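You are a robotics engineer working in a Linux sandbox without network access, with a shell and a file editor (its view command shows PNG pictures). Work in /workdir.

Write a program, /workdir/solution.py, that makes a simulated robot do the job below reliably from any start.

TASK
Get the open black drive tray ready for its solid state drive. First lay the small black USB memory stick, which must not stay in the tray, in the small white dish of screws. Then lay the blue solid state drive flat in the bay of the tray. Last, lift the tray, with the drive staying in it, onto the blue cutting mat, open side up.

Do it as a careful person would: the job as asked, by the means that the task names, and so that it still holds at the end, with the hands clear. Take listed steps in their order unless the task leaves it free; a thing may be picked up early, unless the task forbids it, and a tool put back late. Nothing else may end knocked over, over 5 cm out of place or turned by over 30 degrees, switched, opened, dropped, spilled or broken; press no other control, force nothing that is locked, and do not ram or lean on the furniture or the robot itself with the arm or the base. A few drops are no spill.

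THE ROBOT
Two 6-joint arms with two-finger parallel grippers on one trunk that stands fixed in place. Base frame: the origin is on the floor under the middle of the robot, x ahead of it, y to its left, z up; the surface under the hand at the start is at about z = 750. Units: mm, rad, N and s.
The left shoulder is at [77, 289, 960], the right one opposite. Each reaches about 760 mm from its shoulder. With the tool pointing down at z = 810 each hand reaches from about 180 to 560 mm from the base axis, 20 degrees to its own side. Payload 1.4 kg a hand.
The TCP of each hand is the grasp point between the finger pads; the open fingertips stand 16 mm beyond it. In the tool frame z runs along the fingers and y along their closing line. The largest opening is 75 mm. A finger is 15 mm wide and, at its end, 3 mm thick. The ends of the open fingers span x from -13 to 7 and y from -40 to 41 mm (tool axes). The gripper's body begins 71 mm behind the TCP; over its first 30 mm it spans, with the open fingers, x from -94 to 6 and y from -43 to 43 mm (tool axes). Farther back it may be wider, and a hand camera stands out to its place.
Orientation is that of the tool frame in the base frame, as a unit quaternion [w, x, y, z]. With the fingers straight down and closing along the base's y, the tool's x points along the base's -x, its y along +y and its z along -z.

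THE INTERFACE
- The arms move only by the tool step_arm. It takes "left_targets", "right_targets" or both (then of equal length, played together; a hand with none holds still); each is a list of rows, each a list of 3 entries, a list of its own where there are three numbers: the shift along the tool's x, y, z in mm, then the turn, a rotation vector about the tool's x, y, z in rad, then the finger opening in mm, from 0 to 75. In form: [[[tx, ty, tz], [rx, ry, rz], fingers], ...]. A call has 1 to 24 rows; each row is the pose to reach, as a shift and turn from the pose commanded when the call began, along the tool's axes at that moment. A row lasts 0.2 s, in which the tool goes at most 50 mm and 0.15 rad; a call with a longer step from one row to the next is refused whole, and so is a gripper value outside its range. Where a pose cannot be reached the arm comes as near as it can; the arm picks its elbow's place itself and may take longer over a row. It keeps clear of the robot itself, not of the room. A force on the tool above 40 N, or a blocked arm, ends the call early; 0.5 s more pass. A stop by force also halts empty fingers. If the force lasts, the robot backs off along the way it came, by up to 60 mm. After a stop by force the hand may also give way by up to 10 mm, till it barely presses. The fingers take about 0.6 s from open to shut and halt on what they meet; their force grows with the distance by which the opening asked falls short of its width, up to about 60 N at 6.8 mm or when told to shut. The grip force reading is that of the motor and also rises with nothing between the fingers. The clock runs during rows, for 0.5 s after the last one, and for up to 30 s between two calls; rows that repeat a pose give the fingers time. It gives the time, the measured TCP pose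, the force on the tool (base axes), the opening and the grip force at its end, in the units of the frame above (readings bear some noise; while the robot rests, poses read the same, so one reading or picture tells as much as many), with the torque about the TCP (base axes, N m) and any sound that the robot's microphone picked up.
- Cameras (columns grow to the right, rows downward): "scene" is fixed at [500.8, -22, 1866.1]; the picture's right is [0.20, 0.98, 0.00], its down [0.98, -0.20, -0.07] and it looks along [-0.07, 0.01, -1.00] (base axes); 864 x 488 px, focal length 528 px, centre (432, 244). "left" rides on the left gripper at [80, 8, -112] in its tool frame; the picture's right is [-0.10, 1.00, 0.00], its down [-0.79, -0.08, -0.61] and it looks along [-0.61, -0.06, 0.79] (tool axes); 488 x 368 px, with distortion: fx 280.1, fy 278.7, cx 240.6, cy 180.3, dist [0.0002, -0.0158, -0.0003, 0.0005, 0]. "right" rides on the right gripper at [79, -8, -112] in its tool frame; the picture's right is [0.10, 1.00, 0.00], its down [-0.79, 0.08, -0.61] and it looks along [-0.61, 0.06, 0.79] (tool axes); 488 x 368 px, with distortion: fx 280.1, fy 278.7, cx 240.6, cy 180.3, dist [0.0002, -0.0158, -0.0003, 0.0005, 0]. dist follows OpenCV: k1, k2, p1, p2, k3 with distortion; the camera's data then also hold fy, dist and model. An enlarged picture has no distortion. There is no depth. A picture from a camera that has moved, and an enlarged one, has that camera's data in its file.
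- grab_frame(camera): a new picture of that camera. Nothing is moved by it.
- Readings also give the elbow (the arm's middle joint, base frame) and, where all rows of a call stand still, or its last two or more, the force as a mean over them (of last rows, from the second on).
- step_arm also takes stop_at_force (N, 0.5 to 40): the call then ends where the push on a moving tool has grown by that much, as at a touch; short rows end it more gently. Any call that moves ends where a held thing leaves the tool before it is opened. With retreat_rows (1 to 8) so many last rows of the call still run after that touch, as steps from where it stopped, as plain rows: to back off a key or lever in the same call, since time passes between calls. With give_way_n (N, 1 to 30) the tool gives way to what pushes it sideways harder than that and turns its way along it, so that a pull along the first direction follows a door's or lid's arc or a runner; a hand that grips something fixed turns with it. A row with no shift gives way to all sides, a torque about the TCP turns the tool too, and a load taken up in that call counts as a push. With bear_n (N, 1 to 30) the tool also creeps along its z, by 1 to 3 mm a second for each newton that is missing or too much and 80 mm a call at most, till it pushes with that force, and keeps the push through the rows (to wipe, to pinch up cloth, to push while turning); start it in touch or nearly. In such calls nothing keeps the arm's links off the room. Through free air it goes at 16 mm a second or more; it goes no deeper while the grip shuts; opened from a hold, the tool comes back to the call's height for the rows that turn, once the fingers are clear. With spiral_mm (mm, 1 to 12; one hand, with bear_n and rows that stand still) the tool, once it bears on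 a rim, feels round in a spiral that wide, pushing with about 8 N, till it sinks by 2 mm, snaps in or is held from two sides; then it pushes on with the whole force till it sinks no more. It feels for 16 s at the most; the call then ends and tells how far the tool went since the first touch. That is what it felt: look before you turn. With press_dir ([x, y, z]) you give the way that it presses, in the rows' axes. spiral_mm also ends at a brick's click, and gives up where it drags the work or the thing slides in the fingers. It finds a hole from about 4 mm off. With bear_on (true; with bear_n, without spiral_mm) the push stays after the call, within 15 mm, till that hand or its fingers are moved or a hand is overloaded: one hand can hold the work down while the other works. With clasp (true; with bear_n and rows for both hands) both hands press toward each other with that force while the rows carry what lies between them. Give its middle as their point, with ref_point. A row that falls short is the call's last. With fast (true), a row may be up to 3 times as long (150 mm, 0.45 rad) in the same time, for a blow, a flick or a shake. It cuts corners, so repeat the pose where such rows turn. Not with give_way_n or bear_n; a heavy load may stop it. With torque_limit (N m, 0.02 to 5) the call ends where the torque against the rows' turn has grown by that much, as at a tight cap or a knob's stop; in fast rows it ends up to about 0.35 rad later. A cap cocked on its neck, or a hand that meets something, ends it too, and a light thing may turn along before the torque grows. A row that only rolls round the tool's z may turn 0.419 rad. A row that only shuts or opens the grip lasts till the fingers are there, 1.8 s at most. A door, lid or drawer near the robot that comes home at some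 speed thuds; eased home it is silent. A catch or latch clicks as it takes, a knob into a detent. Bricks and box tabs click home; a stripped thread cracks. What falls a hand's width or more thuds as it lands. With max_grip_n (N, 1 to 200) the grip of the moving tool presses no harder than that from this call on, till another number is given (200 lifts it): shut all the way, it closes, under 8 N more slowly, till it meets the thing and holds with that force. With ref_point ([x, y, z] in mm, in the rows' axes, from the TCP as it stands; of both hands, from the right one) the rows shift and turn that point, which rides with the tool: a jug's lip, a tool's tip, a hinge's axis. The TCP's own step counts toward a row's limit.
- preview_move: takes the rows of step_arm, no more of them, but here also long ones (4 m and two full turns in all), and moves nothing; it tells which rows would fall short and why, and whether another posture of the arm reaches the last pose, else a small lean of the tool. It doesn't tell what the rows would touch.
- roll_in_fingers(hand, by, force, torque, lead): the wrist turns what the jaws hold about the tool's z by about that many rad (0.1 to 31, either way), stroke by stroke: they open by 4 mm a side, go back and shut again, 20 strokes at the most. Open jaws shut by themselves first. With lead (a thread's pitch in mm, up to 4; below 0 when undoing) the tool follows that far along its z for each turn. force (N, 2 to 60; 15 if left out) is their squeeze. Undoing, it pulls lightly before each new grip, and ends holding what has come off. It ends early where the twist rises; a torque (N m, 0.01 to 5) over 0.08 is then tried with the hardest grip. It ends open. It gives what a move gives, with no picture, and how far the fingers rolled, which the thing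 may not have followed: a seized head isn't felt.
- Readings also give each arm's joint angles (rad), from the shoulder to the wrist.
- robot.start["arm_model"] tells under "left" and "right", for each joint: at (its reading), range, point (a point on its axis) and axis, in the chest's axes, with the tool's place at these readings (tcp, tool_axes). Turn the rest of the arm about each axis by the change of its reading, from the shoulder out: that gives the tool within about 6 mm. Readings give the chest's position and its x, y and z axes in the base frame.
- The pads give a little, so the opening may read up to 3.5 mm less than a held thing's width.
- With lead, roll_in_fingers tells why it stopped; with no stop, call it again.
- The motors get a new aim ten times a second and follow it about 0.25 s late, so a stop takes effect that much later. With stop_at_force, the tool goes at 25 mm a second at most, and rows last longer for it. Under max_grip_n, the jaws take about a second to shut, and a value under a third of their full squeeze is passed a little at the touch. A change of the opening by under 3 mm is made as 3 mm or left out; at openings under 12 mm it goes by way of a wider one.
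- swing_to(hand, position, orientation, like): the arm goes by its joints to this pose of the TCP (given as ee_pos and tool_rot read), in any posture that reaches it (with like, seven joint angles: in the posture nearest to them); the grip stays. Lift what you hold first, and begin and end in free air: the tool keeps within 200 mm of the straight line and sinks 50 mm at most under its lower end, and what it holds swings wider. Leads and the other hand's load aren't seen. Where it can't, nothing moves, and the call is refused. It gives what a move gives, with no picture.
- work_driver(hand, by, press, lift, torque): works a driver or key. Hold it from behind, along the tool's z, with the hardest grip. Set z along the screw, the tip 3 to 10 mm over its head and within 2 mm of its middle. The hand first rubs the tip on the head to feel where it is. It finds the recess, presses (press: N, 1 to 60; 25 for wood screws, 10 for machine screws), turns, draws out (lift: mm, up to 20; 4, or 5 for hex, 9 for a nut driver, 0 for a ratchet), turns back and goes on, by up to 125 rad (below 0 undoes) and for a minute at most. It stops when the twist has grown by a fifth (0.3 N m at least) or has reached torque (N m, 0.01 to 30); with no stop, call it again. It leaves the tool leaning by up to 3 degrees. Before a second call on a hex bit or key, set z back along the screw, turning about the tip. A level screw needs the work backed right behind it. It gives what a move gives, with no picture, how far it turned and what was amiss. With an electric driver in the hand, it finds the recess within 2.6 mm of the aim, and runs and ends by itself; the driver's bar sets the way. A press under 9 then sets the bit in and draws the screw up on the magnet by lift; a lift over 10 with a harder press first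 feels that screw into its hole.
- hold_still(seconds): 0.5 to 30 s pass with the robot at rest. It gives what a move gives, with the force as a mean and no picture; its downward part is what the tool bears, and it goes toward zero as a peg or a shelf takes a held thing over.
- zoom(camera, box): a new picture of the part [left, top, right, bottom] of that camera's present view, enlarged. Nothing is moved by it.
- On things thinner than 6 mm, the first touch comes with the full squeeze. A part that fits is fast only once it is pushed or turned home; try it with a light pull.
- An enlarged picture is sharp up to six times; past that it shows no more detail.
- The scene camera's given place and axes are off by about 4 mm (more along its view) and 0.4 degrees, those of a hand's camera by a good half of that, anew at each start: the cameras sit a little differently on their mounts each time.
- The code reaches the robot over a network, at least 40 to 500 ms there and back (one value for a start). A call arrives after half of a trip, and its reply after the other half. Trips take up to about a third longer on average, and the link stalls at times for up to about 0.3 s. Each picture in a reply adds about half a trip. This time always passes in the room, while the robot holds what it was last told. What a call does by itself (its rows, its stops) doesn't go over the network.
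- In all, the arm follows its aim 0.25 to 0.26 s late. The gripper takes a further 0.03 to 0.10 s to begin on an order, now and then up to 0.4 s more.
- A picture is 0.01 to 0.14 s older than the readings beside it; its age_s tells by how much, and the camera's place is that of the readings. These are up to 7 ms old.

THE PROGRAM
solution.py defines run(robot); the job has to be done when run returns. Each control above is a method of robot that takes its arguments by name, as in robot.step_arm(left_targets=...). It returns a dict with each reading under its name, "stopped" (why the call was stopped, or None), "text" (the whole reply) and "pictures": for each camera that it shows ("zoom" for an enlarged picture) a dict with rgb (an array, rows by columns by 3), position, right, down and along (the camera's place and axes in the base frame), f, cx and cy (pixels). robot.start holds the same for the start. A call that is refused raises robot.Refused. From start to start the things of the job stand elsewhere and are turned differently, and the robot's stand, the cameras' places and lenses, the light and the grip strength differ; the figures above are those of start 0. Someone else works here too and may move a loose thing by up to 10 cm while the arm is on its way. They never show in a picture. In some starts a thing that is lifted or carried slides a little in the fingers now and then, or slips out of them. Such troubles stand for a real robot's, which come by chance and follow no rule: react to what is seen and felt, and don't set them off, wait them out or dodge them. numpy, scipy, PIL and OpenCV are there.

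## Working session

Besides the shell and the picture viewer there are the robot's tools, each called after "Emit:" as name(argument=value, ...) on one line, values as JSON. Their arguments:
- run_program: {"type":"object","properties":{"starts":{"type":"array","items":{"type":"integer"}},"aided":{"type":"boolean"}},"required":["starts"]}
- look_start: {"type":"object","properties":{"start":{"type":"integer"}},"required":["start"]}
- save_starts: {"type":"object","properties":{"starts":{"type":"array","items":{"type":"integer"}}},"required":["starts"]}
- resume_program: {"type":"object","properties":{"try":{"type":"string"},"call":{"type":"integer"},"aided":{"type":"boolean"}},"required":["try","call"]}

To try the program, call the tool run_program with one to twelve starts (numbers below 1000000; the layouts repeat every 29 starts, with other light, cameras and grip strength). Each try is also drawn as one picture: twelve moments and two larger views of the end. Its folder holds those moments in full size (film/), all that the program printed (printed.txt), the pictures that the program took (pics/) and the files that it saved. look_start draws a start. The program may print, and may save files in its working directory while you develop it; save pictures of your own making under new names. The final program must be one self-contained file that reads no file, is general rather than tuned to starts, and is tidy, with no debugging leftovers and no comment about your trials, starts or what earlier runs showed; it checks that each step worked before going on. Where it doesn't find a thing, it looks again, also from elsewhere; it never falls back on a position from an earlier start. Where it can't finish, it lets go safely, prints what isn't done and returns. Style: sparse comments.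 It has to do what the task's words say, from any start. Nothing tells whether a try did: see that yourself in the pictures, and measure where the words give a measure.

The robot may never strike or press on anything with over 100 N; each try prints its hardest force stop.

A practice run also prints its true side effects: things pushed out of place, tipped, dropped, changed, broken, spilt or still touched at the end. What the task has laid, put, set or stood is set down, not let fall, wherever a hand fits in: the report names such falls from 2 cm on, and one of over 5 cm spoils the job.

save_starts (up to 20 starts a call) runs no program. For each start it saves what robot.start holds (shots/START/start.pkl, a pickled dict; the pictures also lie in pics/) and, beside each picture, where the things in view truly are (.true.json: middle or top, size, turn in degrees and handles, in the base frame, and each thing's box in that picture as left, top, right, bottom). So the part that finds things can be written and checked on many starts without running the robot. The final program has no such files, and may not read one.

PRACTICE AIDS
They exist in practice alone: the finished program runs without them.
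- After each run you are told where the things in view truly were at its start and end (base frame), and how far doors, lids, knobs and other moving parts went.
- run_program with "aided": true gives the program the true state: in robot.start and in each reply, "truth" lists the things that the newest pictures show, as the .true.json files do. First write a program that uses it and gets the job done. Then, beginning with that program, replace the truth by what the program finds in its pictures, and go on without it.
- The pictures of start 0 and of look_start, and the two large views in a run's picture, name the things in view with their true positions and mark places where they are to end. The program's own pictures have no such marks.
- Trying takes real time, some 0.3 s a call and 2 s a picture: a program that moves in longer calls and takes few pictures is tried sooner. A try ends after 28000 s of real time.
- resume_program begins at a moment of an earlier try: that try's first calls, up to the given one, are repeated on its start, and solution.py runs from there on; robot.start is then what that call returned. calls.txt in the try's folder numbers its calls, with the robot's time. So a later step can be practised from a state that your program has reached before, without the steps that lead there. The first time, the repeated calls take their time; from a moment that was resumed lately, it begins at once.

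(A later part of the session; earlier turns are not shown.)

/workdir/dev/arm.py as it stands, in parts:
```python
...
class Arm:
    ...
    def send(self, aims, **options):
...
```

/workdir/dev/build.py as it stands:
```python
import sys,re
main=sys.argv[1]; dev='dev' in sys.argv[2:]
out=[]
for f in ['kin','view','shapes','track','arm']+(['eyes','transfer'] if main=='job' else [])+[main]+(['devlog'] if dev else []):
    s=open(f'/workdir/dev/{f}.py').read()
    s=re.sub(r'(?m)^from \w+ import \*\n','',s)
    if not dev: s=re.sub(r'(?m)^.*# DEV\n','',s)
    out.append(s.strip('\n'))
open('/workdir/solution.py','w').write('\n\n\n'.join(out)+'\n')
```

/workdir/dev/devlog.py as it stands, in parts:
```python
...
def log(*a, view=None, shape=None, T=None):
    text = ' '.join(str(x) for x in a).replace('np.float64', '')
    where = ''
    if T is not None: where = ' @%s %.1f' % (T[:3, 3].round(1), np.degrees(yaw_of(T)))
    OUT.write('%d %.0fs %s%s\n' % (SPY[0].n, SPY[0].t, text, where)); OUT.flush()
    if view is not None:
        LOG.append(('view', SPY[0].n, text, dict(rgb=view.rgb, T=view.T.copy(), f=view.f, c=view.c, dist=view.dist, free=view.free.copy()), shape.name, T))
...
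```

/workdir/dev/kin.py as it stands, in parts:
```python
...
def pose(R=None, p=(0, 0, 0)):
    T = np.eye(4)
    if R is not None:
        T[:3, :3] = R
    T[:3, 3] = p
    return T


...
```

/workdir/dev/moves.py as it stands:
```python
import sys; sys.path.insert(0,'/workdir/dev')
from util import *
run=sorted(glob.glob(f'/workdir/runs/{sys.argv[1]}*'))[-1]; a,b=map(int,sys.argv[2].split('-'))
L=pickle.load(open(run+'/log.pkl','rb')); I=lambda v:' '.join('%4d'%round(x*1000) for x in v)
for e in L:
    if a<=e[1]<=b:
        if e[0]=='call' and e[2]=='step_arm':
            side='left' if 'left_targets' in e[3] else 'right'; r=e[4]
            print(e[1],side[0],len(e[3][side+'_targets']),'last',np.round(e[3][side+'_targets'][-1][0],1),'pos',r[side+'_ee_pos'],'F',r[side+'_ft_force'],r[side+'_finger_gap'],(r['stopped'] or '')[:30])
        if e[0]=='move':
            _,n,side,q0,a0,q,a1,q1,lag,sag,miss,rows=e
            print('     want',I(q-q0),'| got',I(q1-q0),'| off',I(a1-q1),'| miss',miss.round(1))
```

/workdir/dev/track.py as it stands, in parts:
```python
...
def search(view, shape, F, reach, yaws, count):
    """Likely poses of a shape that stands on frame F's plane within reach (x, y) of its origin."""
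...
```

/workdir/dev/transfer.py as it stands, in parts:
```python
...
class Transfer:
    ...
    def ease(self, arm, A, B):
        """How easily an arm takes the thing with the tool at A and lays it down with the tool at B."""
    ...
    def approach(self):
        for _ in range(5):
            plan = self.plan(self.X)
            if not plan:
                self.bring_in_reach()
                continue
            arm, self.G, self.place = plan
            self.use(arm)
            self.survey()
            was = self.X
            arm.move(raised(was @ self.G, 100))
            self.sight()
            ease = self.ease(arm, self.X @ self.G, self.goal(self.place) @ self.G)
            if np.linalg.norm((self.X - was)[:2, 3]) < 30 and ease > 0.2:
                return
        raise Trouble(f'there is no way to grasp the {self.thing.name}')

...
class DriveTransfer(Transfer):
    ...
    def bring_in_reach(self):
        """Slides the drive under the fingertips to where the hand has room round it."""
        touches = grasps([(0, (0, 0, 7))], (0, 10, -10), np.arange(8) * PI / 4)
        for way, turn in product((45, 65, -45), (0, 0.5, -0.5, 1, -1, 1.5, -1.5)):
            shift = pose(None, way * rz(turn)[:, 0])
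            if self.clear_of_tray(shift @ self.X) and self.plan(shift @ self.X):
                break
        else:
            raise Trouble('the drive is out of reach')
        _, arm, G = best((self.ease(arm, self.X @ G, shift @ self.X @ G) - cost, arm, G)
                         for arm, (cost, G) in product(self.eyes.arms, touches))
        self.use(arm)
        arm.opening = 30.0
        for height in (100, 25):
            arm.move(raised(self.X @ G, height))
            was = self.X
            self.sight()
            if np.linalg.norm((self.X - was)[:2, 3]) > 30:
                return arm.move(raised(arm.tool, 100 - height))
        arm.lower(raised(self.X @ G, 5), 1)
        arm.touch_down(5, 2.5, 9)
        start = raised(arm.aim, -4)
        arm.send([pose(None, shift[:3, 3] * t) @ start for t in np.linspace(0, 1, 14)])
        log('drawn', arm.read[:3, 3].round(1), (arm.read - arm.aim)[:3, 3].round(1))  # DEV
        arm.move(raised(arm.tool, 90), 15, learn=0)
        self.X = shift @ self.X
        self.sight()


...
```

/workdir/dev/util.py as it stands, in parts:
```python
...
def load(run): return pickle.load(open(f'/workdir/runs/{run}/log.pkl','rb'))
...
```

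View /workdir/runs/011_start7/film.png

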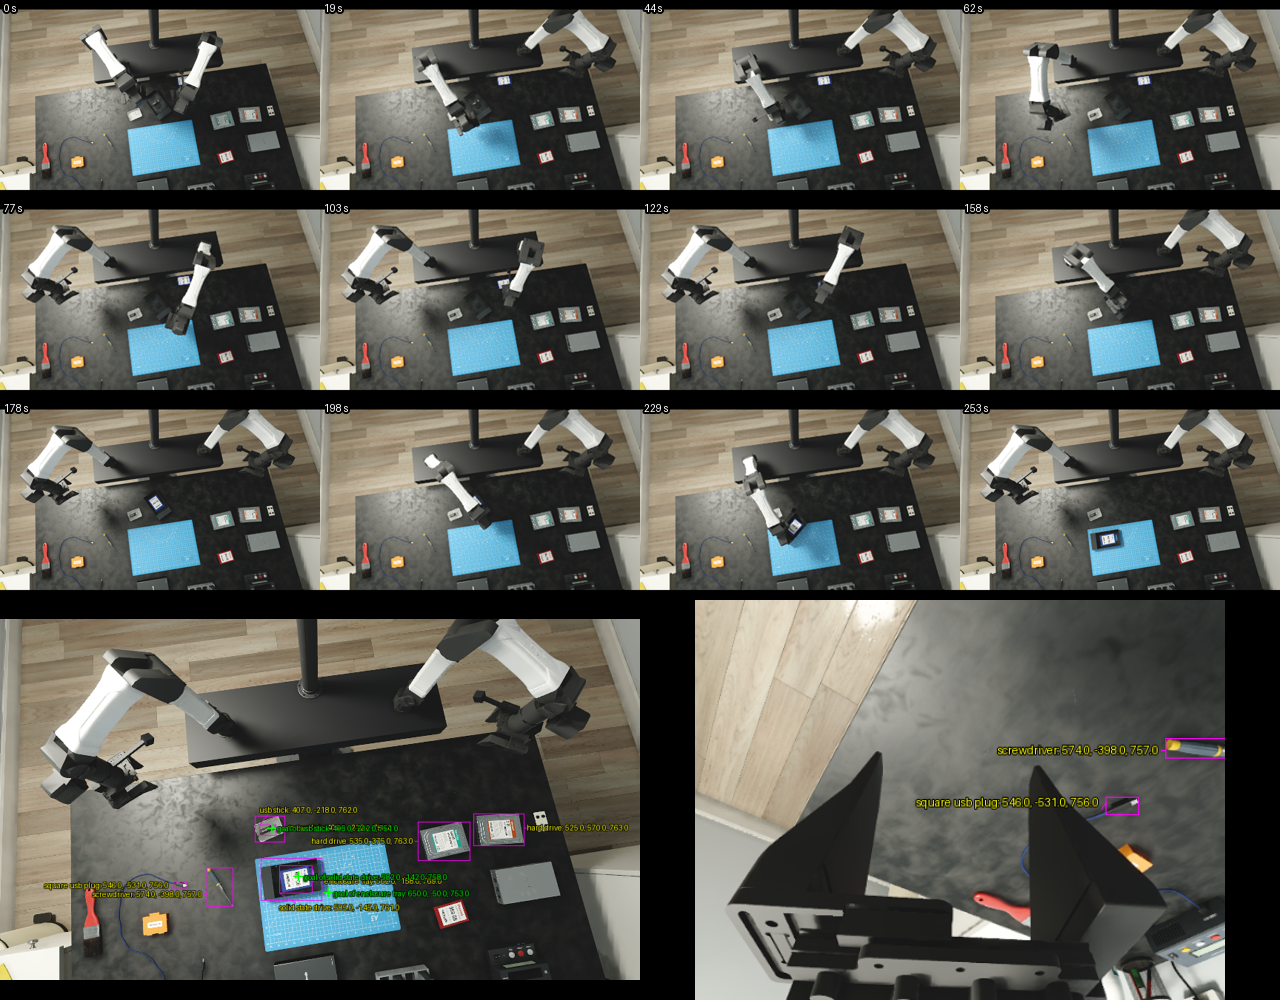

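```bash
cd /workdir/dev; python3 moves.py 011_start7 57-84 | grep -v want; python3 moves.py 011_start7 130-136 | grep -v want; python3 - <<'E'
import pickle
L=pickle.load(open('/workdir/runs/011_start7/log.pkl','rb'))
for e in L:
    if e[0]=='call' and e[1]==134: print(e[4]['text'])
E
sed 's/  */ /g' ../runs/011_start8/dev.txt | cut -c1-150 | tail -32
```

```text
58 l 5 last [ 1.  -2.  18.9] pos [206.9, 160.3, 777.4] F [-0.3, 0.9, 2.3] 29.6 
59 l 4 last [-0.8  0.3  7.5] pos [207.3, 159.9, 772.0] F [-0.3, 1.5, 5.8] 29.6 
60 l 2 last [-0.3  0.1  3. ] pos [208.0, 159.7, 771.1] F [-0.8, 1.9, 9.7] 29.6 
61 l 1 last [ 0.4 -0.2 -4.2] pos [207.8, 160.4, 771.9] F [-0.6, 1.2, 3.6] 29.6 
62 l 14 last [-45.1   2.   -0.7] pos [236.0, 164.0, 770.0] F [-4.3, 1.2, 4.3] 29.6 
63 l 11 last [ 22.   -2.8 -98.4] pos [236.0, 164.3, 860.6] F [0.7, -0.8, -2.3] 29.6 
65 l 2 last [15.6 -0.6 -6.6] pos [224.1, 163.9, 871.9] F [3.8, -1.5, 0.1] 29.6 
67 l 4 last [-3.1  1.6 78.3] pos [224.0, 161.7, 796.1] F [-0.3, 0.5, 1.9] 29.6 
69 l 5 last [-0.3  0.1 20.5] pos [221.3, 161.1, 776.5] F [0.7, 1.3, 3.0] 29.6 
70 l 4 last [-0.7  0.3  7.5] pos [221.4, 161.0, 771.6] F [-0.6, 1.5, 5.9] 29.6 
71 l 1 last [ 0.3 -0.1 -2.6] pos [221.3, 161.1, 772.0] F [1.3, 0.6, 2.0] 29.6 
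72 l 14 last [-45.2   1.1  -0.5] pos [253.2, 162.5, 770.4] F [-3.5, 0.9, 3.5] 29.6 
73 l 11 last [ 18.3  -3.7 -98.3] pos [252.0, 162.2, 860.6] F [0.6, 0.5, -2.6] 29.6 
75 l 11 last [21.3 -2.  -6. ] pos [235.0, 159.1, 872.2] F [3.5, -0.1, -1.0] 29.6 
77 l 4 last [-7.  -8.9 78.3] pos [235.9, 153.8, 797.8] F [1.6, 0.1, 2.0] 29.6 
79 l 5 last [-1.  -1.6 20.8] pos [233.2, 154.4, 777.0] F [0.4, -0.6, 1.9] 29.6 
80 l 4 last [-0.7 -0.1  7.5] pos [233.2, 154.7, 771.6] F [2.2, -2.0, 4.4] 29.6 
81 l 2 last [-0.3 -0.   3. ] pos [233.5, 154.4, 771.2] F [0.7, -0.1, 6.5] 29.6 
82 l 1 last [ 0.4  0.  -4.7] pos [232.7, 154.7, 771.8] F [2.5, -1.6, 3.3] 29.6 
83 l 14 last [-32.8  31.    1.4] pos [263.0, 158.3, 770.9] F [-2.8, 2.0, 3.9] 29.6 
84 l 11 last [  17.5   -4.3 -100.1] pos [262.6, 157.9, 860.8] F [0.9, -0.1, -2.1] 29.6 
130 r 7 last [-6.9 -2.6 28.8] pos [387.0, -95.7, 783.5] F [-3.9, -1.6, 1.0] 21.5 
131 r 5 last [0. 0. 0.] pos [387.0, -95.7, 783.3] F [-3.2, -1.4, 1.7] 1.2 
132 r 6 last [  4.1   1.2 -44.4] pos [387.1, -96.0, 811.0] F [-0.6, -0.5, -4.3] 1.2 
134 r 2 last [ 2.9  1.3 -0.6] pos [387.3, -95.9, 815.3] F [-0.5, -0.1, -0.4] 0.0 stopped in row 2 (right hand):
135 r 3 last [0. 0. 0.] pos [387.3, -95.8, 815.4] F [0.7, 0.3, 0.0] 18.0 
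136 r 7 last [  7.6   0.6 -54.9] pos [387.6, -96.5, 862.9] F [-0.6, 0.2, -2.0] 18.0 
time: 193.8
left_ee_pos: [231.1, 501.5, 982.9]
left_tool_rot: [0.048, -0.479, 0.876, 0.024]
left_ft_force: [0.3, 0.4, -1.0]
left_moment: [0.03, -0.01, 0.01]
left_finger_gap: 75.1
left_finger_force: 0.1
left_joint angles: [-0.881, 0.037, 0.0, 1.765, 1.234, 1.581, 0.119]
left_elbow: [79.0, 322.9, 1224.0]
right_ee_pos: [387.3, -95.9, 815.3]
right_tool_rot: [-0.09, -0.265, 0.96, -0.014]
right_ft_force: [-0.5, -0.1, -0.4]
right_moment: [-0.01, 0.01, 0.04]
right_finger_gap: 0.0
right_finger_force: 42.9
right_joint angles: [0.546, 0.929, 0.0, 1.182, 1.213, 1.548, 0.007]
right_elbow: [258.0, -179.9, 1118.0]
right joints allow a turn about the tool's z of: [2.094, -2.094]
chest position: [0.0, 0.0, 959.9]
chest axes: [[1.0, 0.0, 0.0], [0.0, 1.0, 0.0], [0.0, 0.0, 1.0]]
stopped in row 2 (right hand): the held thing left the tool; the commanded pose is now the measured one
73 109s again tray 0.74 shift [ 0.4 -1.1 0.8] @[407. 34.4 750.9] 1.6
75 110s again tray 0.75 shift [ 0.1 0.7 -0.1] @[407.1 35.2 750.8] 1.6
77 114s lower [-0.6 -1.6 -1.3]
77 114s gap 69.2
78 114s in hand 0.99 [-0. -0. -0.] [-0. -0. 0.] @[389.6 35.6 770.3] 1.6
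79 114s again tray 0.83 shift [-0. 0. -0.6] @[407.1 35.2 750.2] 1.6
81 116s lower [1.3 1.1 1.6]
82 118s touch 8.093405381470006 3.4 [392. 33.1 774. ]
83 119s gap 69.2
89 131s area dish [ 364. -150.] 0.94 @[ 363.9 -149.9 767. ] 42.4
89 131s inside stick 0.89 [-6.5 -0.9 0. ] @[ 359.8 -154.9 772. ] 42.8
90 131s area tray [407. 36.] 0.79 @[405.8 48.7 751.8] -0.9
90 131s inside drive 0.96 [ 1.8 -1. 0.3] @[391.2 48. 757.2] -1.1
92 131s plan tray left 2.46 pitch 37 at [399. 101. 781.] -1 to [670. 95. 753.] 0 place -90 ease 1.0
94 139s sight tray 0.85 shift [ 4.2 -16.9 6.6] tilt [0.1 1.6] @[410. 31.8 756.6] 1.3
96 142s sight tray 0.85 shift [-0.8 -0.6 -0.2] tilt [-0.1 -0.1] @[409.3 34.7 754.5] 1.5
96 142s miss 28 [-0.6 0.4 -0.8] z 754.6
97 144s lower [0.3 0.6 0.7]
98 146s gap 1.1
99 148s gap 1.1
100 148s in hand 0.89 [-0.3 0.4 0.2] [ 0.6 -0. 0.1] @[400.7 40.8 778. ] 1.8
102 154s gap 1.1
103 154s in hand 0.8 [ 0.1 -0.3 -0.1] [-0.1 -0. -0.1] @[669.8 81.6 782.3] 1.8
104 156s lower [-3.7 -0.2 0.2]
105 157s touch 9 3.6 [664.9 132.1 791.6]
106 158s touch 3 6.4 [665.2 132. 791.4]
107 159s gap 1.1
113 172s area dish [ 364. -150.] 0.94 @[ 363.9 -149.9 767. ] 42.4
113 172s inside stick 0.88 [-6.5 -0.9 0. ] @[ 359.8 -154.9 772. ] 42.8
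114 172s area tray [674. 80.] 0.71 @[666.6 85.1 753.3] -0.5
114 172s inside drive 0.91 [ 2. -1. 0.3] @[652.3 84.2 758.5] -0.6
115 172s cpu 12
```

```bash
cd /workdir/dev; python3 - <<'E'
s=open('transfer.py').read()
s=s.replace("arm.send([pose(None, shift[:3, 3] * t) @ start for t in np.linspace(0, 1, 14)])","arm.send([pose(None, shift[:3, 3] * t) @ start for t in np.linspace(0, 1.5, 20)])")
s=s.replace("""        for _ in range(5):
            plan = self.plan(self.X)""","""        for _ in range(8):
            plan = self.plan(self.X)""")
s=s.replace("self.ease(arm, self.X @ G, shift @ self.X @ G) - cost","self.ease(arm, self.X @ G, shift @ shift @ self.X @ G) - cost")
open('transfer.py','w').write(s)
E
python3 build.py job dev; cat > sumup.py <<'E'
import sys,glob,re,numpy as np
for r in sorted(glob.glob(f'/workdir/runs/{sys.argv[1]}*'),key=lambda r:(r.split('/')[-1][:3],int(r.split('start')[1]))):
    L=open(r+'/dev.txt').read().replace('  ',' ').splitlines()
    def low(pat):
        v=[float(m[1]) for l in L if (m:=re.search(pat+r' (\d\.\d+)',l))]
        return '%.2f'%min(v) if v else '-'
    print(r.split('/')[-1],L[-1],'| min sight dish',low('sight dish'),'tray',low('sight tray'),'drive',low('sight drive'),'again',low('again dish'),low('again tray'),'hand',low('in hand'),'cal',low(r'calibrate \w+'),'| lowers',sum('lower' in l for l in L),'hovers',sum(' miss ' in l for l in L),'plans',sum(' plan ' in l for l in L),'sweeps',sum('sweep' in l for l in L))
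    for l in L:
        if 'PRINT' in l or 'drawn' in l: print('     ',l[:140])
E
```

```text
(no output)
```

Emit:
run_program(starts=[9,10,11,12,13,14,15,16,17,18], aided=true)

```text
start 9: the program ran to its end; ended at 232 s after 155 calls; force stops 8, the hardest at 40 N; side effects: none; picture: runs/012_start9/film.png
truly, at the start (base frame, mm): usb stick middle [377.0, -47.0, 759.0], turned -55.0 degrees; white screw dish top [265.0, -219.0, 751.0], turned -17.0 degrees; solid state drive middle [326.0, 329.0, 753.0], turned -85.0 degrees; black enclosure tray bay top [374.0, -49.0, 755.0], turned -145.0 degrees; enclosure tray middle [361.0, -58.0, 766.0], turned -145.0 degrees; blue cutting mat top [650.0, -50.0, 753.0], turned -90.0 degrees; black enclosure power switch middle [288.0, -119.0, 767.0], turned to -12.0 degrees (shut -12.0, open 12.0); drive screw middle [290.0, -219.0, 755.0], turned 71.0 degrees; drive screw middle [275.0, -212.0, 754.0], turned -164.0 degrees; drive screw middle [261.0, -213.0, 754.0], turned -175.0 degrees; screw dish middle [265.0, -219.0, 756.0], turned -17.0 degrees; drive screw middle [275.0, -229.0, 754.0], turned -122.0 degrees; drive screw middle [288.0, -233.0, 754.0], turned 120.0 degrees; drive screw middle [257.0, -225.0, 755.0], turned 21.0 degrees; hard drive middle [535.0, 375.0, 763.0], turned -86.0 degrees; cutting mat middle [649.0, -49.0, 751.0], turned -90.0 degrees
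truly, at the end (base frame, mm): usb stick middle [264.0, -218.0, 762.0], turned -29.0 degrees; white screw dish top [265.0, -219.0, 751.0], turned -17.0 degrees; solid state drive middle [601.0, -99.0, 761.0], turned -89.0 degrees; black enclosure tray bay top [586.0, -104.0, 758.0], turned -90.0 degrees; enclosure tray middle [586.0, -120.0, 769.0], turned -90.0 degrees; blue cutting mat top [650.0, -50.0, 753.0], turned -90.0 degrees; cutting mat middle [649.0, -49.0, 751.0], turned -90.0 degrees; screwdriver middle [574.0, -398.0, 757.0], turned -153.0 degrees; screw dish middle [265.0, -219.0, 756.0], turned -17.0 degrees; enclosure sleeve middle [890.0, -150.0, 768.0], turned -89.0 degrees; hard drive middle [525.0, 570.0, 763.0], turned -95.0 degrees; hard drive middle [535.0, 375.0, 763.0], turned -86.0 degrees; square usb plug middle [546.0, -531.0, 756.0], turned 160.0 degrees; plastic backing card middle [520.0, 735.0, 750.0], turned 0.0 degrees
truly, parts that move: black enclosure power switch turns from -12 (shut) to 12 (open) degrees: -12 at the start, -12 to -12 on the way, -12 at the end; grey enclosure power switch turns from -12 (shut) to 12 (open) degrees: -12 at the start, -12 to -12 on the way, -12 at the end
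the left arm stopped short: stopped in row 9 (left hand): the held thing left the tool; the commanded pose is now the measured one
the right arm stopped short: stopped in row 6 (right hand): the held thing left the tool; the commanded pose is now the measured one
the right arm stopped short: stopped in row 4 (right hand): the force on the tool passed its limit at 40 N (the readings are from after the stop); the commanded pose is now the measured one
the right arm stopped short: stopped in row 3 (right hand): the force on the tool passed its limit at 40 N (the readings are from after the stop); the commanded pose is now the measured one
the right arm stopped short: stopped in row 3 (right hand): the force on the tool passed its limit at 40 N (the readings are from after the stop); the commanded pose is now the measured one
the right arm stopped short: stopped in row 4 (right hand): the force on the tool passed its limit at 40 N (the readings are from after the stop); the commanded pose is now the measured one
the right arm stopped short: stopped in row 3 (right hand): the force on the tool passed its limit at 40 N (the readings are from after the stop); the commanded pose is now the measured one
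the right arm stopped short: stopped in row 4 (right hand): the force on the tool passed its limit at 40 N (the readings are from after the stop); the commanded pose is now the measured one
the right arm stopped short: stopped in row 3 (right hand): the force on the tool passed its limit at 40 N (the readings are from after the stop); the commanded pose is now the measured one
the right arm stopped short: stopped in row 4 (right hand): the force on the tool passed its limit at 40 N (the readings are from after the stop); the commanded pose is now the measured one
Not done: the tray is not on the mat

start 10: the program ran to its end; ended at 167 s after 110 calls; force stops 0; side effects: none; picture: runs/012_start10/film.png
truly, at the start (base frame, mm): usb stick middle [305.0, -40.0, 759.0], turned 64.0 degrees; white screw dish top [275.0, -337.0, 751.0], turned -147.0 degrees; solid state drive middle [383.0, 165.0, 753.0], turned -19.0 degrees; black enclosure tray bay top [308.0, -42.0, 755.0], turned -26.0 degrees; enclosure tray middle [323.0, -49.0, 766.0], turned -26.0 degrees; blue cutting mat top [600.0, -50.0, 753.0], turned -90.0 degrees; drive screw middle [293.0, -315.0, 754.0], turned -38.0 degrees; drive screw middle [302.0, -330.0, 755.0], turned -120.0 degrees; screw dish middle [275.0, -337.0, 756.0], turned -147.0 degrees; screwdriver middle [524.0, -398.0, 757.0], turned -153.0 degrees; square usb plug middle [496.0, -531.0, 756.0], turned 160.0 degrees; cutting mat middle [599.0, -49.0, 751.0], turned -90.0 degrees; hard drive middle [485.0, 375.0, 763.0], turned -86.0 degrees
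truly, at the end (base frame, mm): usb stick middle [274.0, -339.0, 762.0], turned 33.0 degrees; white screw dish top [275.0, -337.0, 751.0], turned -147.0 degrees; solid state drive middle [564.0, -75.0, 761.0], turned -75.0 degrees; black enclosure tray bay top [564.0, -73.0, 758.0], turned -75.0 degrees; enclosure tray middle [569.0, -89.0, 769.0], turned -75.0 degrees; blue cutting mat top [600.0, -50.0, 753.0], turned -90.0 degrees; screw dish middle [275.0, -337.0, 756.0], turned -147.0 degrees; hard drive middle [475.0, 570.0, 763.0], turned -95.0 degrees; square usb plug middle [496.0, -531.0, 756.0], turned 160.0 degrees; hard drive middle [485.0, 375.0, 763.0], turned -86.0 degrees; screwdriver middle [524.0, -398.0, 757.0], turned -153.0 degrees
truly, parts that move: screw box lid turns from 0 (shut) to 150 (open) degrees: -0 at the start, -0 to -0 on the way, -0 at the end; black enclosure power switch turns from -12 (shut) to 12 (open) degrees: -12 at the start, -12 to -12 on the way, -12 at the end; grey enclosure power switch turns from -12 (shut) to 12 (open) degrees: -12 at the start, -12 to -12 on the way, -12 at the end

start 11: the program ran to its end; ended at 184 s after 102 calls; force stops 0; side effects: solid state drive was let fall 3 cm into its place; picture: runs/012_start11/film.png
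truly, at the start (base frame, mm): usb stick middle [350.0, 33.0, 759.0], turned -156.0 degrees; white screw dish top [337.0, -138.0, 751.0], turned 92.0 degrees; solid state drive middle [433.0, 278.0, 753.0], turned 8.0 degrees; black enclosure tray bay top [349.0, 36.0, 755.0], turned 114.0 degrees; enclosure tray middle [342.0, 51.0, 766.0], turned 114.0 degrees; blue cutting mat top [700.0, 0.0, 753.0], turned -90.0 degrees; black enclosure power switch middle [297.0, 134.0, 767.0], turned to -12.0 degrees (shut -12.0, open 12.0); screw dish middle [337.0, -138.0, 756.0], turned 92.0 degrees; drive screw middle [329.0, -165.0, 755.0], turned 120.0 degrees
truly, at the end (base frame, mm): usb stick middle [334.0, -140.0, 761.0], turned -91.0 degrees; white screw dish top [337.0, -138.0, 751.0], turned 92.0 degrees; solid state drive middle [617.0, -123.0, 761.0], turned -90.0 degrees; black enclosure tray bay top [618.0, -124.0, 758.0], turned 91.0 degrees; enclosure tray middle [618.0, -107.0, 769.0], turned 91.0 degrees; blue cutting mat top [700.0, 0.0, 753.0], turned -90.0 degrees; drive screw middle [326.0, -165.0, 755.0], turned 119.0 degrees; square usb plug middle [596.0, -481.0, 756.0], turned 160.0 degrees; hard drive middle [575.0, 620.0, 763.0], turned -95.0 degrees; hard drive middle [585.0, 425.0, 763.0], turned -86.0 degrees; screw dish middle [337.0, -138.0, 756.0], turned 92.0 degrees; screwdriver middle [624.0, -348.0, 757.0], turned -153.0 degrees
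truly, parts that move: black enclosure power switch turns from -12 (shut) to 12 (open) degrees: -12 at the start, -12 to -12 on the way, -12 at the end; grey enclosure power switch turns from -12 (shut) to 12 (open) degrees: -12 at the start, -12 to -12 on the way, -12 at the end; screw box lid turns from 0 (shut) to 150 (open) degrees: -0 at the start, -0 to -0 on the way, -0 at the end
the left arm stopped short: stopped in row 1 (left hand): the held thing left the tool; the commanded pose is now the measured one

start 12: the program ran to its end; ended at 211 s after 130 calls; force stops 0; side effects: none; picture: runs/012_start12/film.png
truly, at the start (base frame, mm): usb stick middle [337.0, 77.0, 759.0], turned -75.0 degrees; white screw dish top [268.0, -162.0, 751.0], turned 92.0 degrees; solid state drive middle [275.0, 280.0, 753.0], turned 48.0 degrees; black enclosure tray bay top [334.0, 76.0, 755.0], turned -165.0 degrees; enclosure tray middle [318.0, 72.0, 766.0], turned -165.0 degrees; blue cutting mat top [650.0, 0.0, 753.0], turned -90.0 degrees; drive screw middle [273.0, -136.0, 754.0], turned -131.0 degrees; drive screw middle [274.0, -149.0, 754.0], turned -13.0 degrees; drive screw middle [276.0, -168.0, 755.0], turned 130.0 degrees; screw dish middle [268.0, -162.0, 756.0], turned 92.0 degrees; drive screw middle [278.0, -188.0, 754.0], turned -159.0 degrees; hard drive middle [535.0, 425.0, 763.0], turned -86.0 degrees; cutting mat middle [649.0, 1.0, 751.0], turned -90.0 degrees; screwdriver middle [574.0, -348.0, 757.0], turned -153.0 degrees
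truly, at the end (base frame, mm): usb stick middle [266.0, -165.0, 762.0], turned -87.0 degrees; white screw dish top [268.0, -162.0, 751.0], turned 92.0 degrees; solid state drive middle [591.0, 105.0, 761.0], turned 90.0 degrees; black enclosure tray bay top [591.0, 104.0, 758.0], turned -90.0 degrees; enclosure tray middle [591.0, 88.0, 769.0], turned -90.0 degrees; blue cutting mat top [650.0, 0.0, 753.0], turned -90.0 degrees; hard drive middle [535.0, 425.0, 763.0], turned -86.0 degrees; hard drive middle [525.0, 620.0, 763.0], turned -95.0 degrees; square usb plug middle [546.0, -481.0, 756.0], turned 160.0 degrees; screw dish middle [268.0, -162.0, 756.0], turned 92.0 degrees; screwdriver middle [574.0, -348.0, 757.0], turned -153.0 degrees
truly, parts that move: black enclosure power switch turns from -12 (shut) to 12 (open) degrees: -12 at the start, -12 to -12 on the way, -12 at the end
the right arm stopped short: out of reach
the right arm stopped short: out of reach
the right arm stopped short: out of reach
the right arm stopped short: out of reach
the right arm stopped short: out of reach
the right arm stopped short: out of reach
the right arm stopped short: out of reach

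start 13: the program ran to its end; ended at 193 s after 111 calls; force stops 0; side effects: none; picture: runs/012_start13/film.png
truly, at the start (base frame, mm): usb stick middle [380.0, 113.0, 759.0], turned 98.0 degrees; white screw dish top [365.0, -209.0, 751.0], turned 90.0 degrees; solid state drive middle [341.0, 297.0, 753.0], turned 56.0 degrees; black enclosure tray bay top [384.0, 114.0, 755.0], turned 8.0 degrees; enclosure tray middle [400.0, 116.0, 766.0], turned 8.0 degrees; blue cutting mat top [700.0, 0.0, 753.0], turned -90.0 degrees; drive screw middle [358.0, -185.0, 755.0], turned 178.0 degrees; drive screw middle [372.0, -183.0, 754.0], turned -133.0 degrees; drive screw middle [355.0, -201.0, 754.0], turned -57.0 degrees; drive screw middle [371.0, -196.0, 754.0], turned -15.0 degrees; screw dish middle [365.0, -209.0, 756.0], turned 90.0 degrees; drive screw middle [373.0, -215.0, 755.0], turned 128.0 degrees; drive screw middle [356.0, -235.0, 755.0], turned 117.0 degrees; drive screw middle [373.0, -236.0, 754.0], turned -161.0 degrees; hard drive middle [585.0, 425.0, 763.0], turned -86.0 degrees
truly, at the end (base frame, mm): usb stick middle [364.0, -212.0, 762.0], turned 89.0 degrees; white screw dish top [365.0, -209.0, 751.0], turned 90.0 degrees; solid state drive middle [654.0, 137.0, 761.0], turned 0.0 degrees; black enclosure tray bay top [654.0, 136.0, 758.0], turned 0.0 degrees; enclosure tray middle [670.0, 136.0, 769.0], turned 0.0 degrees; blue cutting mat top [700.0, 0.0, 753.0], turned -90.0 degrees; screw dish middle [365.0, -209.0, 756.0], turned 90.0 degrees; hard drive middle [585.0, 425.0, 763.0], turned -86.0 degrees; hard drive middle [575.0, 620.0, 763.0], turned -95.0 degrees; square usb plug middle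 [596.0, -481.0, 756.0], turned 160.0 degrees
truly, parts that move: black enclosure power switch turns from -12 (shut) to 12 (open) degrees: -12 at the start, -12 to -12 on the way, -12 at the end; grey enclosure power switch turns from -12 (shut) to 12 (open) degrees: -12 at the start, -12 to -12 on the way, -12 at the end

start 14: the program ran to its end; ended at 168 s after 113 calls; force stops 0; side effects: none; picture: runs/012_start14/film.png
truly, at the start (base frame, mm): usb stick middle [283.0, 36.0, 759.0], turned 119.0 degrees; white screw dish top [288.0, -241.0, 751.0], turned -172.0 degrees; solid state drive middle [284.0, 343.0, 753.0], turned -33.0 degrees; black enclosure tray bay top [286.0, 38.0, 755.0], turned 29.0 degrees; enclosure tray middle [300.0, 46.0, 766.0], turned 29.0 degrees; blue cutting mat top [650.0, 0.0, 753.0], turned -90.0 degrees; drive screw middle [293.0, -232.0, 755.0], turned -134.0 degrees; drive screw middle [274.0, -237.0, 754.0], turned 83.0 degrees; drive screw middle [261.0, -238.0, 754.0], turned -35.0 degrees; screw dish middle [288.0, -241.0, 756.0], turned -172.0 degrees; drive screw middle [294.0, -245.0, 754.0], turned 31.0 degrees; drive screw middle [265.0, -252.0, 755.0], turned -83.0 degrees; drive screw middle [282.0, -252.0, 754.0], turned 41.0 degrees; drive screw middle [315.0, -246.0, 755.0], turned -144.0 degrees; hard drive middle [535.0, 425.0, 763.0], turned -86.0 degrees
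truly, at the end (base frame, mm): usb stick middle [284.0, -243.0, 762.0], turned 7.0 degrees; white screw dish top [288.0, -241.0, 751.0], turned -172.0 degrees; solid state drive middle [591.0, 68.0, 761.0], turned 90.0 degrees; black enclosure tray bay top [591.0, 67.0, 758.0], turned 90.0 degrees; enclosure tray middle [591.0, 84.0, 769.0], turned 90.0 degrees; blue cutting mat top [650.0, 0.0, 753.0], turned -90.0 degrees; screw dish middle [288.0, -241.0, 756.0], turned -172.0 degrees; hard drive middle [535.0, 425.0, 763.0], turned -86.0 degrees; hard drive middle [525.0, 620.0, 763.0], turned -95.0 degrees; square usb plug middle [546.0, -481.0, 756.0], turned 160.0 degrees; screwdriver middle [574.0, -348.0, 757.0], turned -153.0 degrees
truly, parts that move: black enclosure power switch turns from -12 (shut) to 12 (open) degrees: -12 at the start, -12 to -12 on the way, -12 at the end

start 15: the program ran to its end; ended at 155 s after 109 calls; force stops 0; side effects: none; picture: runs/012_start15/film.png
truly, at the start (base frame, mm): usb stick middle [387.0, -59.0, 759.0], turned 21.0 degrees; white screw dish top [329.0, -287.0, 751.0], turned 47.0 degrees; solid state drive middle [367.0, 110.0, 753.0], turned -72.0 degrees; black enclosure tray bay top [388.0, -63.0, 755.0], turned -69.0 degrees; enclosure tray middle [394.0, -78.0, 766.0], turned -69.0 degrees; blue cutting mat top [700.0, -100.0, 753.0], turned -90.0 degrees; drive screw middle [340.0, -264.0, 755.0], turned 135.0 degrees; drive screw middle [327.0, -275.0, 754.0], turned -100.0 degrees; drive screw middle [321.0, -288.0, 754.0], turned -111.0 degrees; screw dish middle [329.0, -287.0, 756.0], turned 47.0 degrees; drive screw middle [305.0, -300.0, 755.0], turned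 74.0 degrees; drive screw middle [317.0, -312.0, 754.0], turned 156.0 degrees; screwdriver middle [624.0, -448.0, 757.0], turned -153.0 degrees
truly, at the end (base frame, mm): usb stick middle [328.0, -288.0, 762.0], turned 51.0 degrees; white screw dish top [329.0, -287.0, 751.0], turned 47.0 degrees; solid state drive middle [611.0, -201.0, 761.0], turned -90.0 degrees; black enclosure tray bay top [610.0, -201.0, 758.0], turned -90.0 degrees; enclosure tray middle [610.0, -217.0, 769.0], turned -90.0 degrees; blue cutting mat top [700.0, -100.0, 753.0], turned -90.0 degrees; screw dish middle [329.0, -287.0, 756.0], turned 47.0 degrees; drive screw middle [327.0, -275.0, 754.0], turned -101.0 degrees; drive screw middle [340.0, -264.0, 755.0], turned 135.0 degrees; hard drive middle [575.0, 520.0, 763.0], turned -95.0 degrees; screwdriver middle [624.0, -448.0, 757.0], turned -153.0 degrees; square usb plug middle [596.0, -581.0, 756.0], turned 160.0 degrees; plastic backing card middle [570.0, 685.0, 750.0], turned 0.0 degrees
truly, parts that move: black enclosure power switch turns from -12 (shut) to 12 (open) degrees: -12 at the start, -12 to -12 on the way, -12 at the end

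start 16: the program ran to its end; ended at 186 s after 112 calls; force stops 0; side effects: none; picture: runs/012_start16/film.png
truly, at the start (base frame, mm): usb stick middle [350.0, -39.0, 759.0], turned -27.0 degrees; white screw dish top [383.0, -287.0, 751.0], turned 17.0 degrees; solid state drive middle [339.0, 265.0, 753.0], turned 171.0 degrees; black enclosure tray bay top [348.0, -43.0, 755.0], turned -117.0 degrees; enclosure tray middle [341.0, -57.0, 766.0], turned -117.0 degrees; blue cutting mat top [600.0, -100.0, 753.0], turned -90.0 degrees; black enclosure power switch middle [305.0, -145.0, 767.0], turned to -12.0 degrees (shut -12.0, open 12.0); drive screw middle [355.0, -286.0, 755.0], turned 44.0 degrees; drive screw middle [360.0, -303.0, 754.0], turned 126.0 degrees; screw dish middle [383.0, -287.0, 756.0], turned 17.0 degrees; screwdriver middle [524.0, -448.0, 757.0], turned -153.0 degrees; cutting mat middle [599.0, -99.0, 751.0], turned -90.0 degrees; hard drive middle [485.0, 325.0, 763.0], turned -86.0 degrees
truly, at the end (base frame, mm): usb stick middle [382.0, -288.0, 762.0], turned 15.0 degrees; white screw dish top [383.0, -287.0, 751.0], turned 17.0 degrees; solid state drive middle [547.0, -123.0, 761.0], turned 90.0 degrees; black enclosure tray bay top [547.0, -122.0, 758.0], turned -90.0 degrees; enclosure tray middle [547.0, -138.0, 769.0], turned -90.0 degrees; blue cutting mat top [600.0, -100.0, 753.0], turned -90.0 degrees; drive screw middle [360.0, -303.0, 754.0], turned 126.0 degrees; hard drive middle [475.0, 520.0, 763.0], turned -95.0 degrees; drive screw middle [355.0, -286.0, 755.0], turned 44.0 degrees; screw dish middle [383.0, -287.0, 756.0], turned 17.0 degrees; screwdriver middle [524.0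, -448.0, 757.0], turned -153.0 degrees; square usb plug middle [496.0, -581.0, 756.0], turned 160.0 degrees; drive screw middle [410.0, -286.0, 754.0], turned 153.0 degrees; drive screw middle [404.0, -273.0, 755.0], turned 105.0 degrees; hard drive middle [485.0, 325.0, 763.0], turned -86.0 degrees; plastic backing card middle [470.0, 685.0, 750.0], turned 0.0 degrees
truly, parts that move: black enclosure power switch turns from -12 (shut) to 12 (open) degrees: -12 at the start, -12 to -12 on the way, -12 at the end; screw box lid turns from 0 (shut) to 150 (open) degrees: -0 at the start, -0 to -0 on the way, -0 at the end

start 17: the program ran to its end; ended at 287 s after 185 calls; force stops 0; side effects: none; picture: runs/012_start17/film.png
truly, at the start (base frame, mm): usb stick middle [305.0, 50.0, 759.0], turned 118.0 degrees; white screw dish top [419.0, -265.0, 751.0], turned 143.0 degrees; solid state drive middle [385.0, 337.0, 753.0], turned 46.0 degrees; black enclosure tray bay top [309.0, 51.0, 755.0], turned 28.0 degrees; enclosure tray middle [323.0, 59.0, 766.0], turned 28.0 degrees; blue cutting mat top [650.0, 0.0, 753.0], turned -90.0 degrees; drive screw middle [402.0, -244.0, 754.0], turned -80.0 degrees; drive screw middle [395.0, -256.0, 755.0], turned -129.0 degrees; drive screw middle [413.0, -253.0, 754.0], turned 38.0 degrees; drive screw middle [407.0, -268.0, 754.0], turned -4.0 degrees; screw dish middle [419.0, -265.0, 756.0], turned 143.0 degrees; drive screw middle [429.0, -262.0, 755.0], turned -179.0 degrees; drive screw middle [421.0, -273.0, 754.0], turned -15.0 degrees; drive screw middle [445.0, -274.0, 754.0], turned -108.0 degrees; drive screw middle [435.0, -288.0, 755.0], turned 170.0 degrees; screwdriver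 middle [574.0, -348.0, 757.0], turned -153.0 degrees
truly, at the end (base frame, mm): usb stick middle [418.0, -263.0, 762.0], turned -38.0 degrees; white screw dish top [419.0, -265.0, 751.0], turned 143.0 degrees; solid state drive middle [593.0, -99.0, 761.0], turned 89.0 degrees; black enclosure tray bay top [592.0, -103.0, 758.0], turned 90.0 degrees; enclosure tray middle [592.0, -86.0, 769.0], turned 90.0 degrees; blue cutting mat top [650.0, 0.0, 753.0], turned -90.0 degrees; drive screw middle [435.0, -288.0, 755.0], turned 171.0 degrees; screw dish middle [419.0, -265.0, 756.0], turned 143.0 degrees; drive screw middle [429.0, -262.0, 755.0], turned -179.0 degrees; drive screw middle [445.0, -274.0, 754.0], turned -108.0 degrees; square usb plug middle [546.0, -481.0, 756.0], turned 160.0 degrees; hard drive middle [535.0, 425.0, 763.0], turned -86.0 degrees; hard drive middle [525.0, 620.0, 763.0], turned -95.0 degrees; screwdriver middle [574.0, -348.0, 757.0], turned -153.0 degrees
truly, parts that move: black enclosure power switch turns from -12 (shut) to 12 (open) degrees: -12 at the start, -12 to -12 on the way, -12 at the end
the left arm stopped short: stopped in row 7 (left hand): the held thing left the tool; the commanded pose is now the measured one
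the left arm stopped short: stopped in row 7 (left hand): the held thing left the tool; the commanded pose is now the measured one
the left arm stopped short: stopped in row 9 (left hand): the held thing left the tool; the commanded pose is now the measured one

start 18: the program ran to its end; ended at 221 s after 142 calls; force stops 0; side effects: none; picture: runs/012_start18/film.png
truly, at the start (base frame, mm): usb stick middle [316.0, -70.0, 759.0], turned -109.0 degrees; white screw dish top [383.0, -267.0, 751.0], turned -116.0 degrees; solid state drive middle [336.0, 233.0, 753.0], turned -28.0 degrees; black enclosure tray bay top [312.0, -68.0, 755.0], turned 161.0 degrees; enclosure tray middle [297.0, -63.0, 766.0], turned 161.0 degrees; blue cutting mat top [650.0, -50.0, 753.0], turned -90.0 degrees; screw dish middle [383.0, -267.0, 756.0], turned -116.0 degrees; black enclosure power switch middle [205.0, -39.0, 767.0], turned to -12.0 degrees (shut -12.0, open 12.0); screwdriver middle [574.0, -398.0, 757.0], turned -153.0 degrees; cutting mat middle [649.0, -49.0, 751.0], turned -90.0 degrees
truly, at the end (base frame, mm): usb stick middle [379.0, -272.0, 761.0], turned -117.0 degrees; white screw dish top [383.0, -267.0, 751.0], turned -116.0 degrees; solid state drive middle [587.0, -149.0, 761.0], turned -90.0 degrees; black enclosure tray bay top [589.0, -147.0, 758.0], turned 90.0 degrees; enclosure tray middle [588.0, -130.0, 769.0], turned 90.0 degrees; blue cutting mat top [650.0, -50.0, 753.0], turned -90.0 degrees; screw dish middle [383.0, -267.0, 756.0], turned -116.0 degrees; drive screw middle [402.0, -247.0, 755.0], turned -88.0 degrees; hard drive middle [525.0, 570.0, 763.0], turned -95.0 degrees; square usb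 plug middle [546.0, -531.0, 756.0], turned 160.0 degrees; hard drive middle [535.0, 375.0, 763.0], turned -86.0 degrees; screwdriver middle [574.0, -398.0, 757.0], turned -153.0 degrees; plastic backing card middle [520.0, 735.0, 750.0], turned 0.0 degrees
truly, parts that move: black enclosure power switch turns from -12 (shut) to 12 (open) degrees: -12 at the start, -12 to -12 on the way, -12 at the end; screw box lid turns from 0 (shut) to 150 (open) degrees: -0 at the start, -0 to -0 on the way, -0 at the end; grey enclosure power switch turns from -12 (shut) to 12 (open) degrees: -12 at the start, -12 to -12 on the way, -12 at the end
the left arm stopped short: stopped in row 12 (left hand): the held thing left the tool; the commanded pose is now the measured one
```

```bash
cd /workdir/dev; python3 sumup.py 012 | cut -c1-170 | uniq -c -f4; sed 's/  */ /g' ../runs/012_start9/dev.txt | cut -c1-140 | tail -n +45 | head -75
```

```text
      1 012_start9 155 232s cpu 16 | min sight dish 0.84 tray 0.80 drive 0.99 again 0.67 0.77 hand 0.63 cal 0.86 | lowers 10 hovers 9 plans 5 sweeps 0
      1       66 96s PRINT the left arm stopped short: stopped in row 9 (left hand): the held thing left the tool; the commanded pose is now the measured 
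      1       119 176s PRINT the right arm stopped short: stopped in row 6 (right hand): the held thing left the tool; the commanded pose is now the measu
      1       148 223s PRINT the right arm stopped short: stopped in row 4 (right hand): the force on the tool passed its limit at 40 N (the readings are 
      2       149 225s PRINT the right arm stopped short: stopped in row 3 (right hand): the force on the tool passed its limit at 40 N (the readings are 
      1       151 227s PRINT the right arm stopped short: stopped in row 4 (right hand): the force on the tool passed its limit at 40 N (the readings are 
      1       152 228s PRINT the right arm stopped short: stopped in row 3 (right hand): the force on the tool passed its limit at 40 N (the readings are 
      1       153 230s PRINT the right arm stopped short: stopped in row 4 (right hand): the force on the tool passed its limit at 40 N (the readings are 
      1       154 231s PRINT the right arm stopped short: stopped in row 3 (right hand): the force on the tool passed its limit at 40 N (the readings are 
      1       155 232s PRINT the right arm stopped short: stopped in row 4 (right hand): the force on the tool passed its limit at 40 N (the readings are 
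      1       155 232s PRINT Not done: the tray is not on the mat
      1 012_start10 110 165s cpu 12 | min sight dish 0.91 tray 0.85 drive 0.99 again 0.87 0.80 hand 0.68 cal 0.85 | lowers 8 hovers 6 plans 3 sweeps 0
      1 012_start11 102 182s cpu 14 | min sight dish 0.89 tray 0.80 drive 0.99 again 0.90 0.68 hand 0.75 cal 0.86 | lowers 6 hovers 5 plans 3 sweeps 0
      1       69 118s PRINT the left arm stopped short: stopped in row 1 (left hand): the held thing left the tool; the commanded pose is now the measured
      1 012_start12 130 209s cpu 14 | min sight dish 0.84 tray 0.80 drive 0.99 again 0.92 0.82 hand 0.77 cal 0.86 | lowers 8 hovers 7 plans 4 sweeps 0
      7       13 28s PRINT the right arm stopped short: out of reach
      1 012_start13 111 190s cpu 13 | min sight dish 0.83 tray 0.82 drive 0.99 again 0.89 0.84 hand 0.74 cal 0.85 | lowers 8 hovers 5 plans 3 sweeps 0
      1 012_start14 113 166s cpu 13 | min sight dish 0.90 tray 0.74 drive 0.98 again 0.87 0.80 hand 0.66 cal 0.82 | lowers 8 hovers 6 plans 3 sweeps 0
      1 012_start15 109 153s cpu 14 | min sight dish 0.92 tray 0.80 drive 0.96 again 0.85 0.79 hand 0.62 cal 0.87 | lowers 8 hovers 5 plans 3 sweeps 0
      1 012_start16 112 179s cpu 17 | min sight dish 0.89 tray 0.78 drive 0.99 again 0.74 0.81 hand 0.74 cal 0.85 | lowers 8 hovers 5 plans 3 sweeps 0
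      1 012_start17 185 285s cpu 32 | min sight dish 0.89 tray 0.56 drive 0.99 again 0.88 0.87 hand 0.69 cal 0.91 | lowers 11 hovers 14 plans 6 sweeps 0
      2       65 107s PRINT the left arm stopped short: stopped in row 7 (left hand): the held thing left the tool; the commanded pose is now the measured
      1       134 208s PRINT the left arm stopped short: stopped in row 9 (left hand): the held thing left the tool; the commanded pose is now the measure
      1 012_start18 142 219s cpu 16 | min sight dish 0.91 tray 0.81 drive 0.34 again 0.81 0.78 hand 0.78 cal 0.85 | lowers 9 hovers 10 plans 4 sweeps 0
      1       68 107s PRINT the left arm stopped short: stopped in row 12 (left hand): the held thing left the tool; the commanded pose is now the measure
50 71s calibrate left 0.86 [-1.2 -2.8 0.3] @[-1.2 -2.8 0.3] 0.0
52 76s sight tray 0.9 shift [ 0.4 -16.6 3.6] tilt [0.3 1.7] @[358.3 -65.9 753.6] -143.6
54 80s sight drive 0.99 shift [-0.1 -5.4 0.5] tilt [ 1.2 -1.2] @[325.8 332.9 750.5] -83.3
56 83s sight drive 0.99 shift [-0.2 -0.7 -1.2] tilt [-0.1 -0.2] @[328.1 329.7 749.4] -83.6
56 83s miss 25 [ 0.3 1. -2.4] z 749.4
61 87s sight drive 0.99 shift [-0.1 0.2 0.1] tilt [-0.1 0. ] @[328. 329.8 749.5] -83.6
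61 87s miss 9 [-0.6 0.6 0.4] z 749.5
62 89s lower [ 0.6 1.1 -0.9]
63 91s gap 69.5
64 93s gap 69.5
65 93s in hand 0.99 [-0.8 -0.1 -0.3] [-0. -0.1 0. ] @[328.9 330.5 797.4] -83.4
66 96s REPLY stopped in row 9 (left hand): the held thing left the tool; the commanded pose is now the measured one {'stopped in row 9 (left
66 96s PRINT the left arm stopped short: stopped in row 9 (left hand): the held thing left the tool; the commanded pose is now the measured 
71 104s area dish [ 260. -204.] 0.93 @[ 259.7 -204.2 759.7] -17.4
71 104s inside stick 0.87 [-1.4 0.4 0.2] @[ 258.5 -203.4 764.9] -29.9
72 104s area tray [359. -63.] 0.82 @[357.9 -49.3 746.6] -145.4
72 104s inside drive 0.03 [5.8 7. 0. ] @[370.6 -49. 751.6] -145.9
73 104s area drive [380. 255.] 0.99 @[360.7 292.6 751.2] -96.5
73 104s plan drive left 0.58 pitch 0 at [361. 293. 767.] 83 to [371. -40. 755.] -145 place 0 ease 1.0
76 114s sight tray 0.9 shift [ 0.7 -12.9 2.4] tilt [ 0.1 -0.1] @[358.6 -62.3 752.4] -143.7
78 118s sight drive 0.99 shift [ 1.1 -6.1 0.1] tilt [ 0.8 -1.2] @[361.8 286.5 750.1] -94.4
80 120s sight drive 0.99 shift [-0.4 -1.6 -1.1] tilt [ 0. -0.2] @[363. 282.4 749.2] -94.6
80 120s miss 25 [ 1.8 -1.1 -1. ] z 749.3
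82 122s sight drive 0.99 shift [-0.2 0.2 -0.4] tilt [-0.1 0. ] @[362.9 282.5 748.9] -94.7
82 122s miss 9 [-0.9 0.3 1.5] z 748.9
83 123s lower [ 0.6 -0.9 -0.7]
84 125s gap 69.5
85 128s gap 69.5
86 128s in hand 0.99 [-1.3 -0.1 0.6] [-0.3 -0.1 0.1] @[361.6 283.1 797. ] -94.7
88 135s gap 69.5
89 135s in hand 0.99 [-0.1 -0. -0. ] [-0.1 0. 0. ] @[372.8 -53.5 797.4] -143.8
90 135s again tray 0.77 shift [-0.5 -1. 0.3] @[358.3 -63.4 752.7] -143.7
92 136s again tray 0.78 shift [ 0.2 -0.2 0.7] @[358.4 -63.7 753.4] -143.5
94 139s lower [ 0.5 -1.5 0.5]
94 139s gap 69.5
95 139s in hand 0.99 [-0. 0. -0.] [ 0. 0. -0.] @[371. -52.6 774.7] -143.4
96 139s again tray 0.78 shift [ 0.3 0.1 -0.8] @[358.7 -63.5 752.6] -143.5
98 142s lower [-0.3 -0.7 0.1]
99 143s touch 6.583820750328755 3.8 [373.1 -55.2 774.7]
100 144s gap 69.5
106 157s area dish [ 260. -204.] 0.93 @[ 259.7 -204.2 759.7] -17.4
106 157s inside stick 0.87 [-1.4 0.4 0.1] @[ 258.6 -203.4 764.8] -29.9
107 157s area tray [359. -62.] 0.73 @[357.9 -49.3 746.6] -145.4
107 157s inside drive 0.99 [-0.9 0.6 0. ] @[372.5 -40. 751.6] -145.6
109 157s plan tray right 1.18 pitch 8 at [327. -7. 782.] 35 to [ 593. -125. 753.] -90 place 180 ease 1.0
112 166s sight tray 0.94 shift [-8.5 10.9 4.8] tilt [ 0. -2.4] @[349.4 -38.4 754.8] -148.8
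114 168s sight tray 0.84 shift [-1.1 2. 0.4] tilt [ 0. -0.2] @[348.3 -41.6 756.7] -148.8
114 168s miss 28 [ 1.5 -3. -0.4] z 756.8
116 170s sight tray 0.84 shift [0. 0. 0.3] tilt [-0.1 0. ] @[348.3 -41.8 757.1] -148.8
116 170s miss 28 [ 1.4 -0.9 0.2] z 757.1
117 172s lower [ 1.4 0.7 -0. ]
118 174s gap 1.1
119 176s REPLY stopped in row 6 (right hand): the held thing left the tool; the commanded pose is now the measured one {'stopped in row 6 (r
119 176s PRINT the right arm stopped short: stopped in row 6 (right hand): the held thing left the tool; the commanded pose is now the measu
125 187s area dish [ 260. -204.] 0.93 @[ 259.7 -204.2 759.7] -17.4
125 187s inside stick 0.87 [-1.4 0.4 0.2] @[ 258.6 -203.4 764.9] -29.9
126 187s area tray [348. -44.] 0.74 @[358.8 -46.7 746.6] -144.1
126 187s inside drive 0.99 [-1.3 -1.6 0. ] @[372.2 -35.1 751.6] -142.8
128 187s plan tray right 0.97 pitch 0 at [328. -5. 781.] 36 to [ 593. -126. 753.] -90 place 180 ease 1.0
131 196s sight tray 0.95 shift [-8.6 3.8 5.1] tilt [-0. 0.6] @[350.2 -42.9 755.1] -147.8
133 199s sight tray 0.83 shift [-1. 0.8 -0.6] tilt [-0.3 0.2] @[349.1 -40.9 754.1] -147.9
133 199s miss 28 [-1.3 -1. -0.2] z 753.8
134 201s lower [ 0.1 -0.6 -0.4]
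135 203s gap 1.1
136 205s gap 1.1
137 205s in hand 0.88 [-0.8 -0. 0.9] [-0.3 0.2 0.4] @[348.6 -40.9 782.1] -147.6
138 210s gap 1.1
139 210s in hand 0.96 [-1.4 -0.1 -0.7] [-0.2 3.1 0. ] @[ 577.6 -116.3 782.5] -94.0
140 212s lower [ 1.5 -2.2 -0.6]
141 214s touch 9 -0.6 [ 528.3 -113.6 786.6]
142 215s touch 3 1.3 [ 529.8 -113.3 785.5]
143 216s touch 3 4.2 [ 530.1 -113.1 785.4]
144 217s touch 3 6.6 [ 530.2 -113.4 784.8]
145 218s gap 1.1
148 223s REPLY stopped in row 4 (right hand): the force on the tool passed its limit at 40 N (the readings are from after the stop); the com
```

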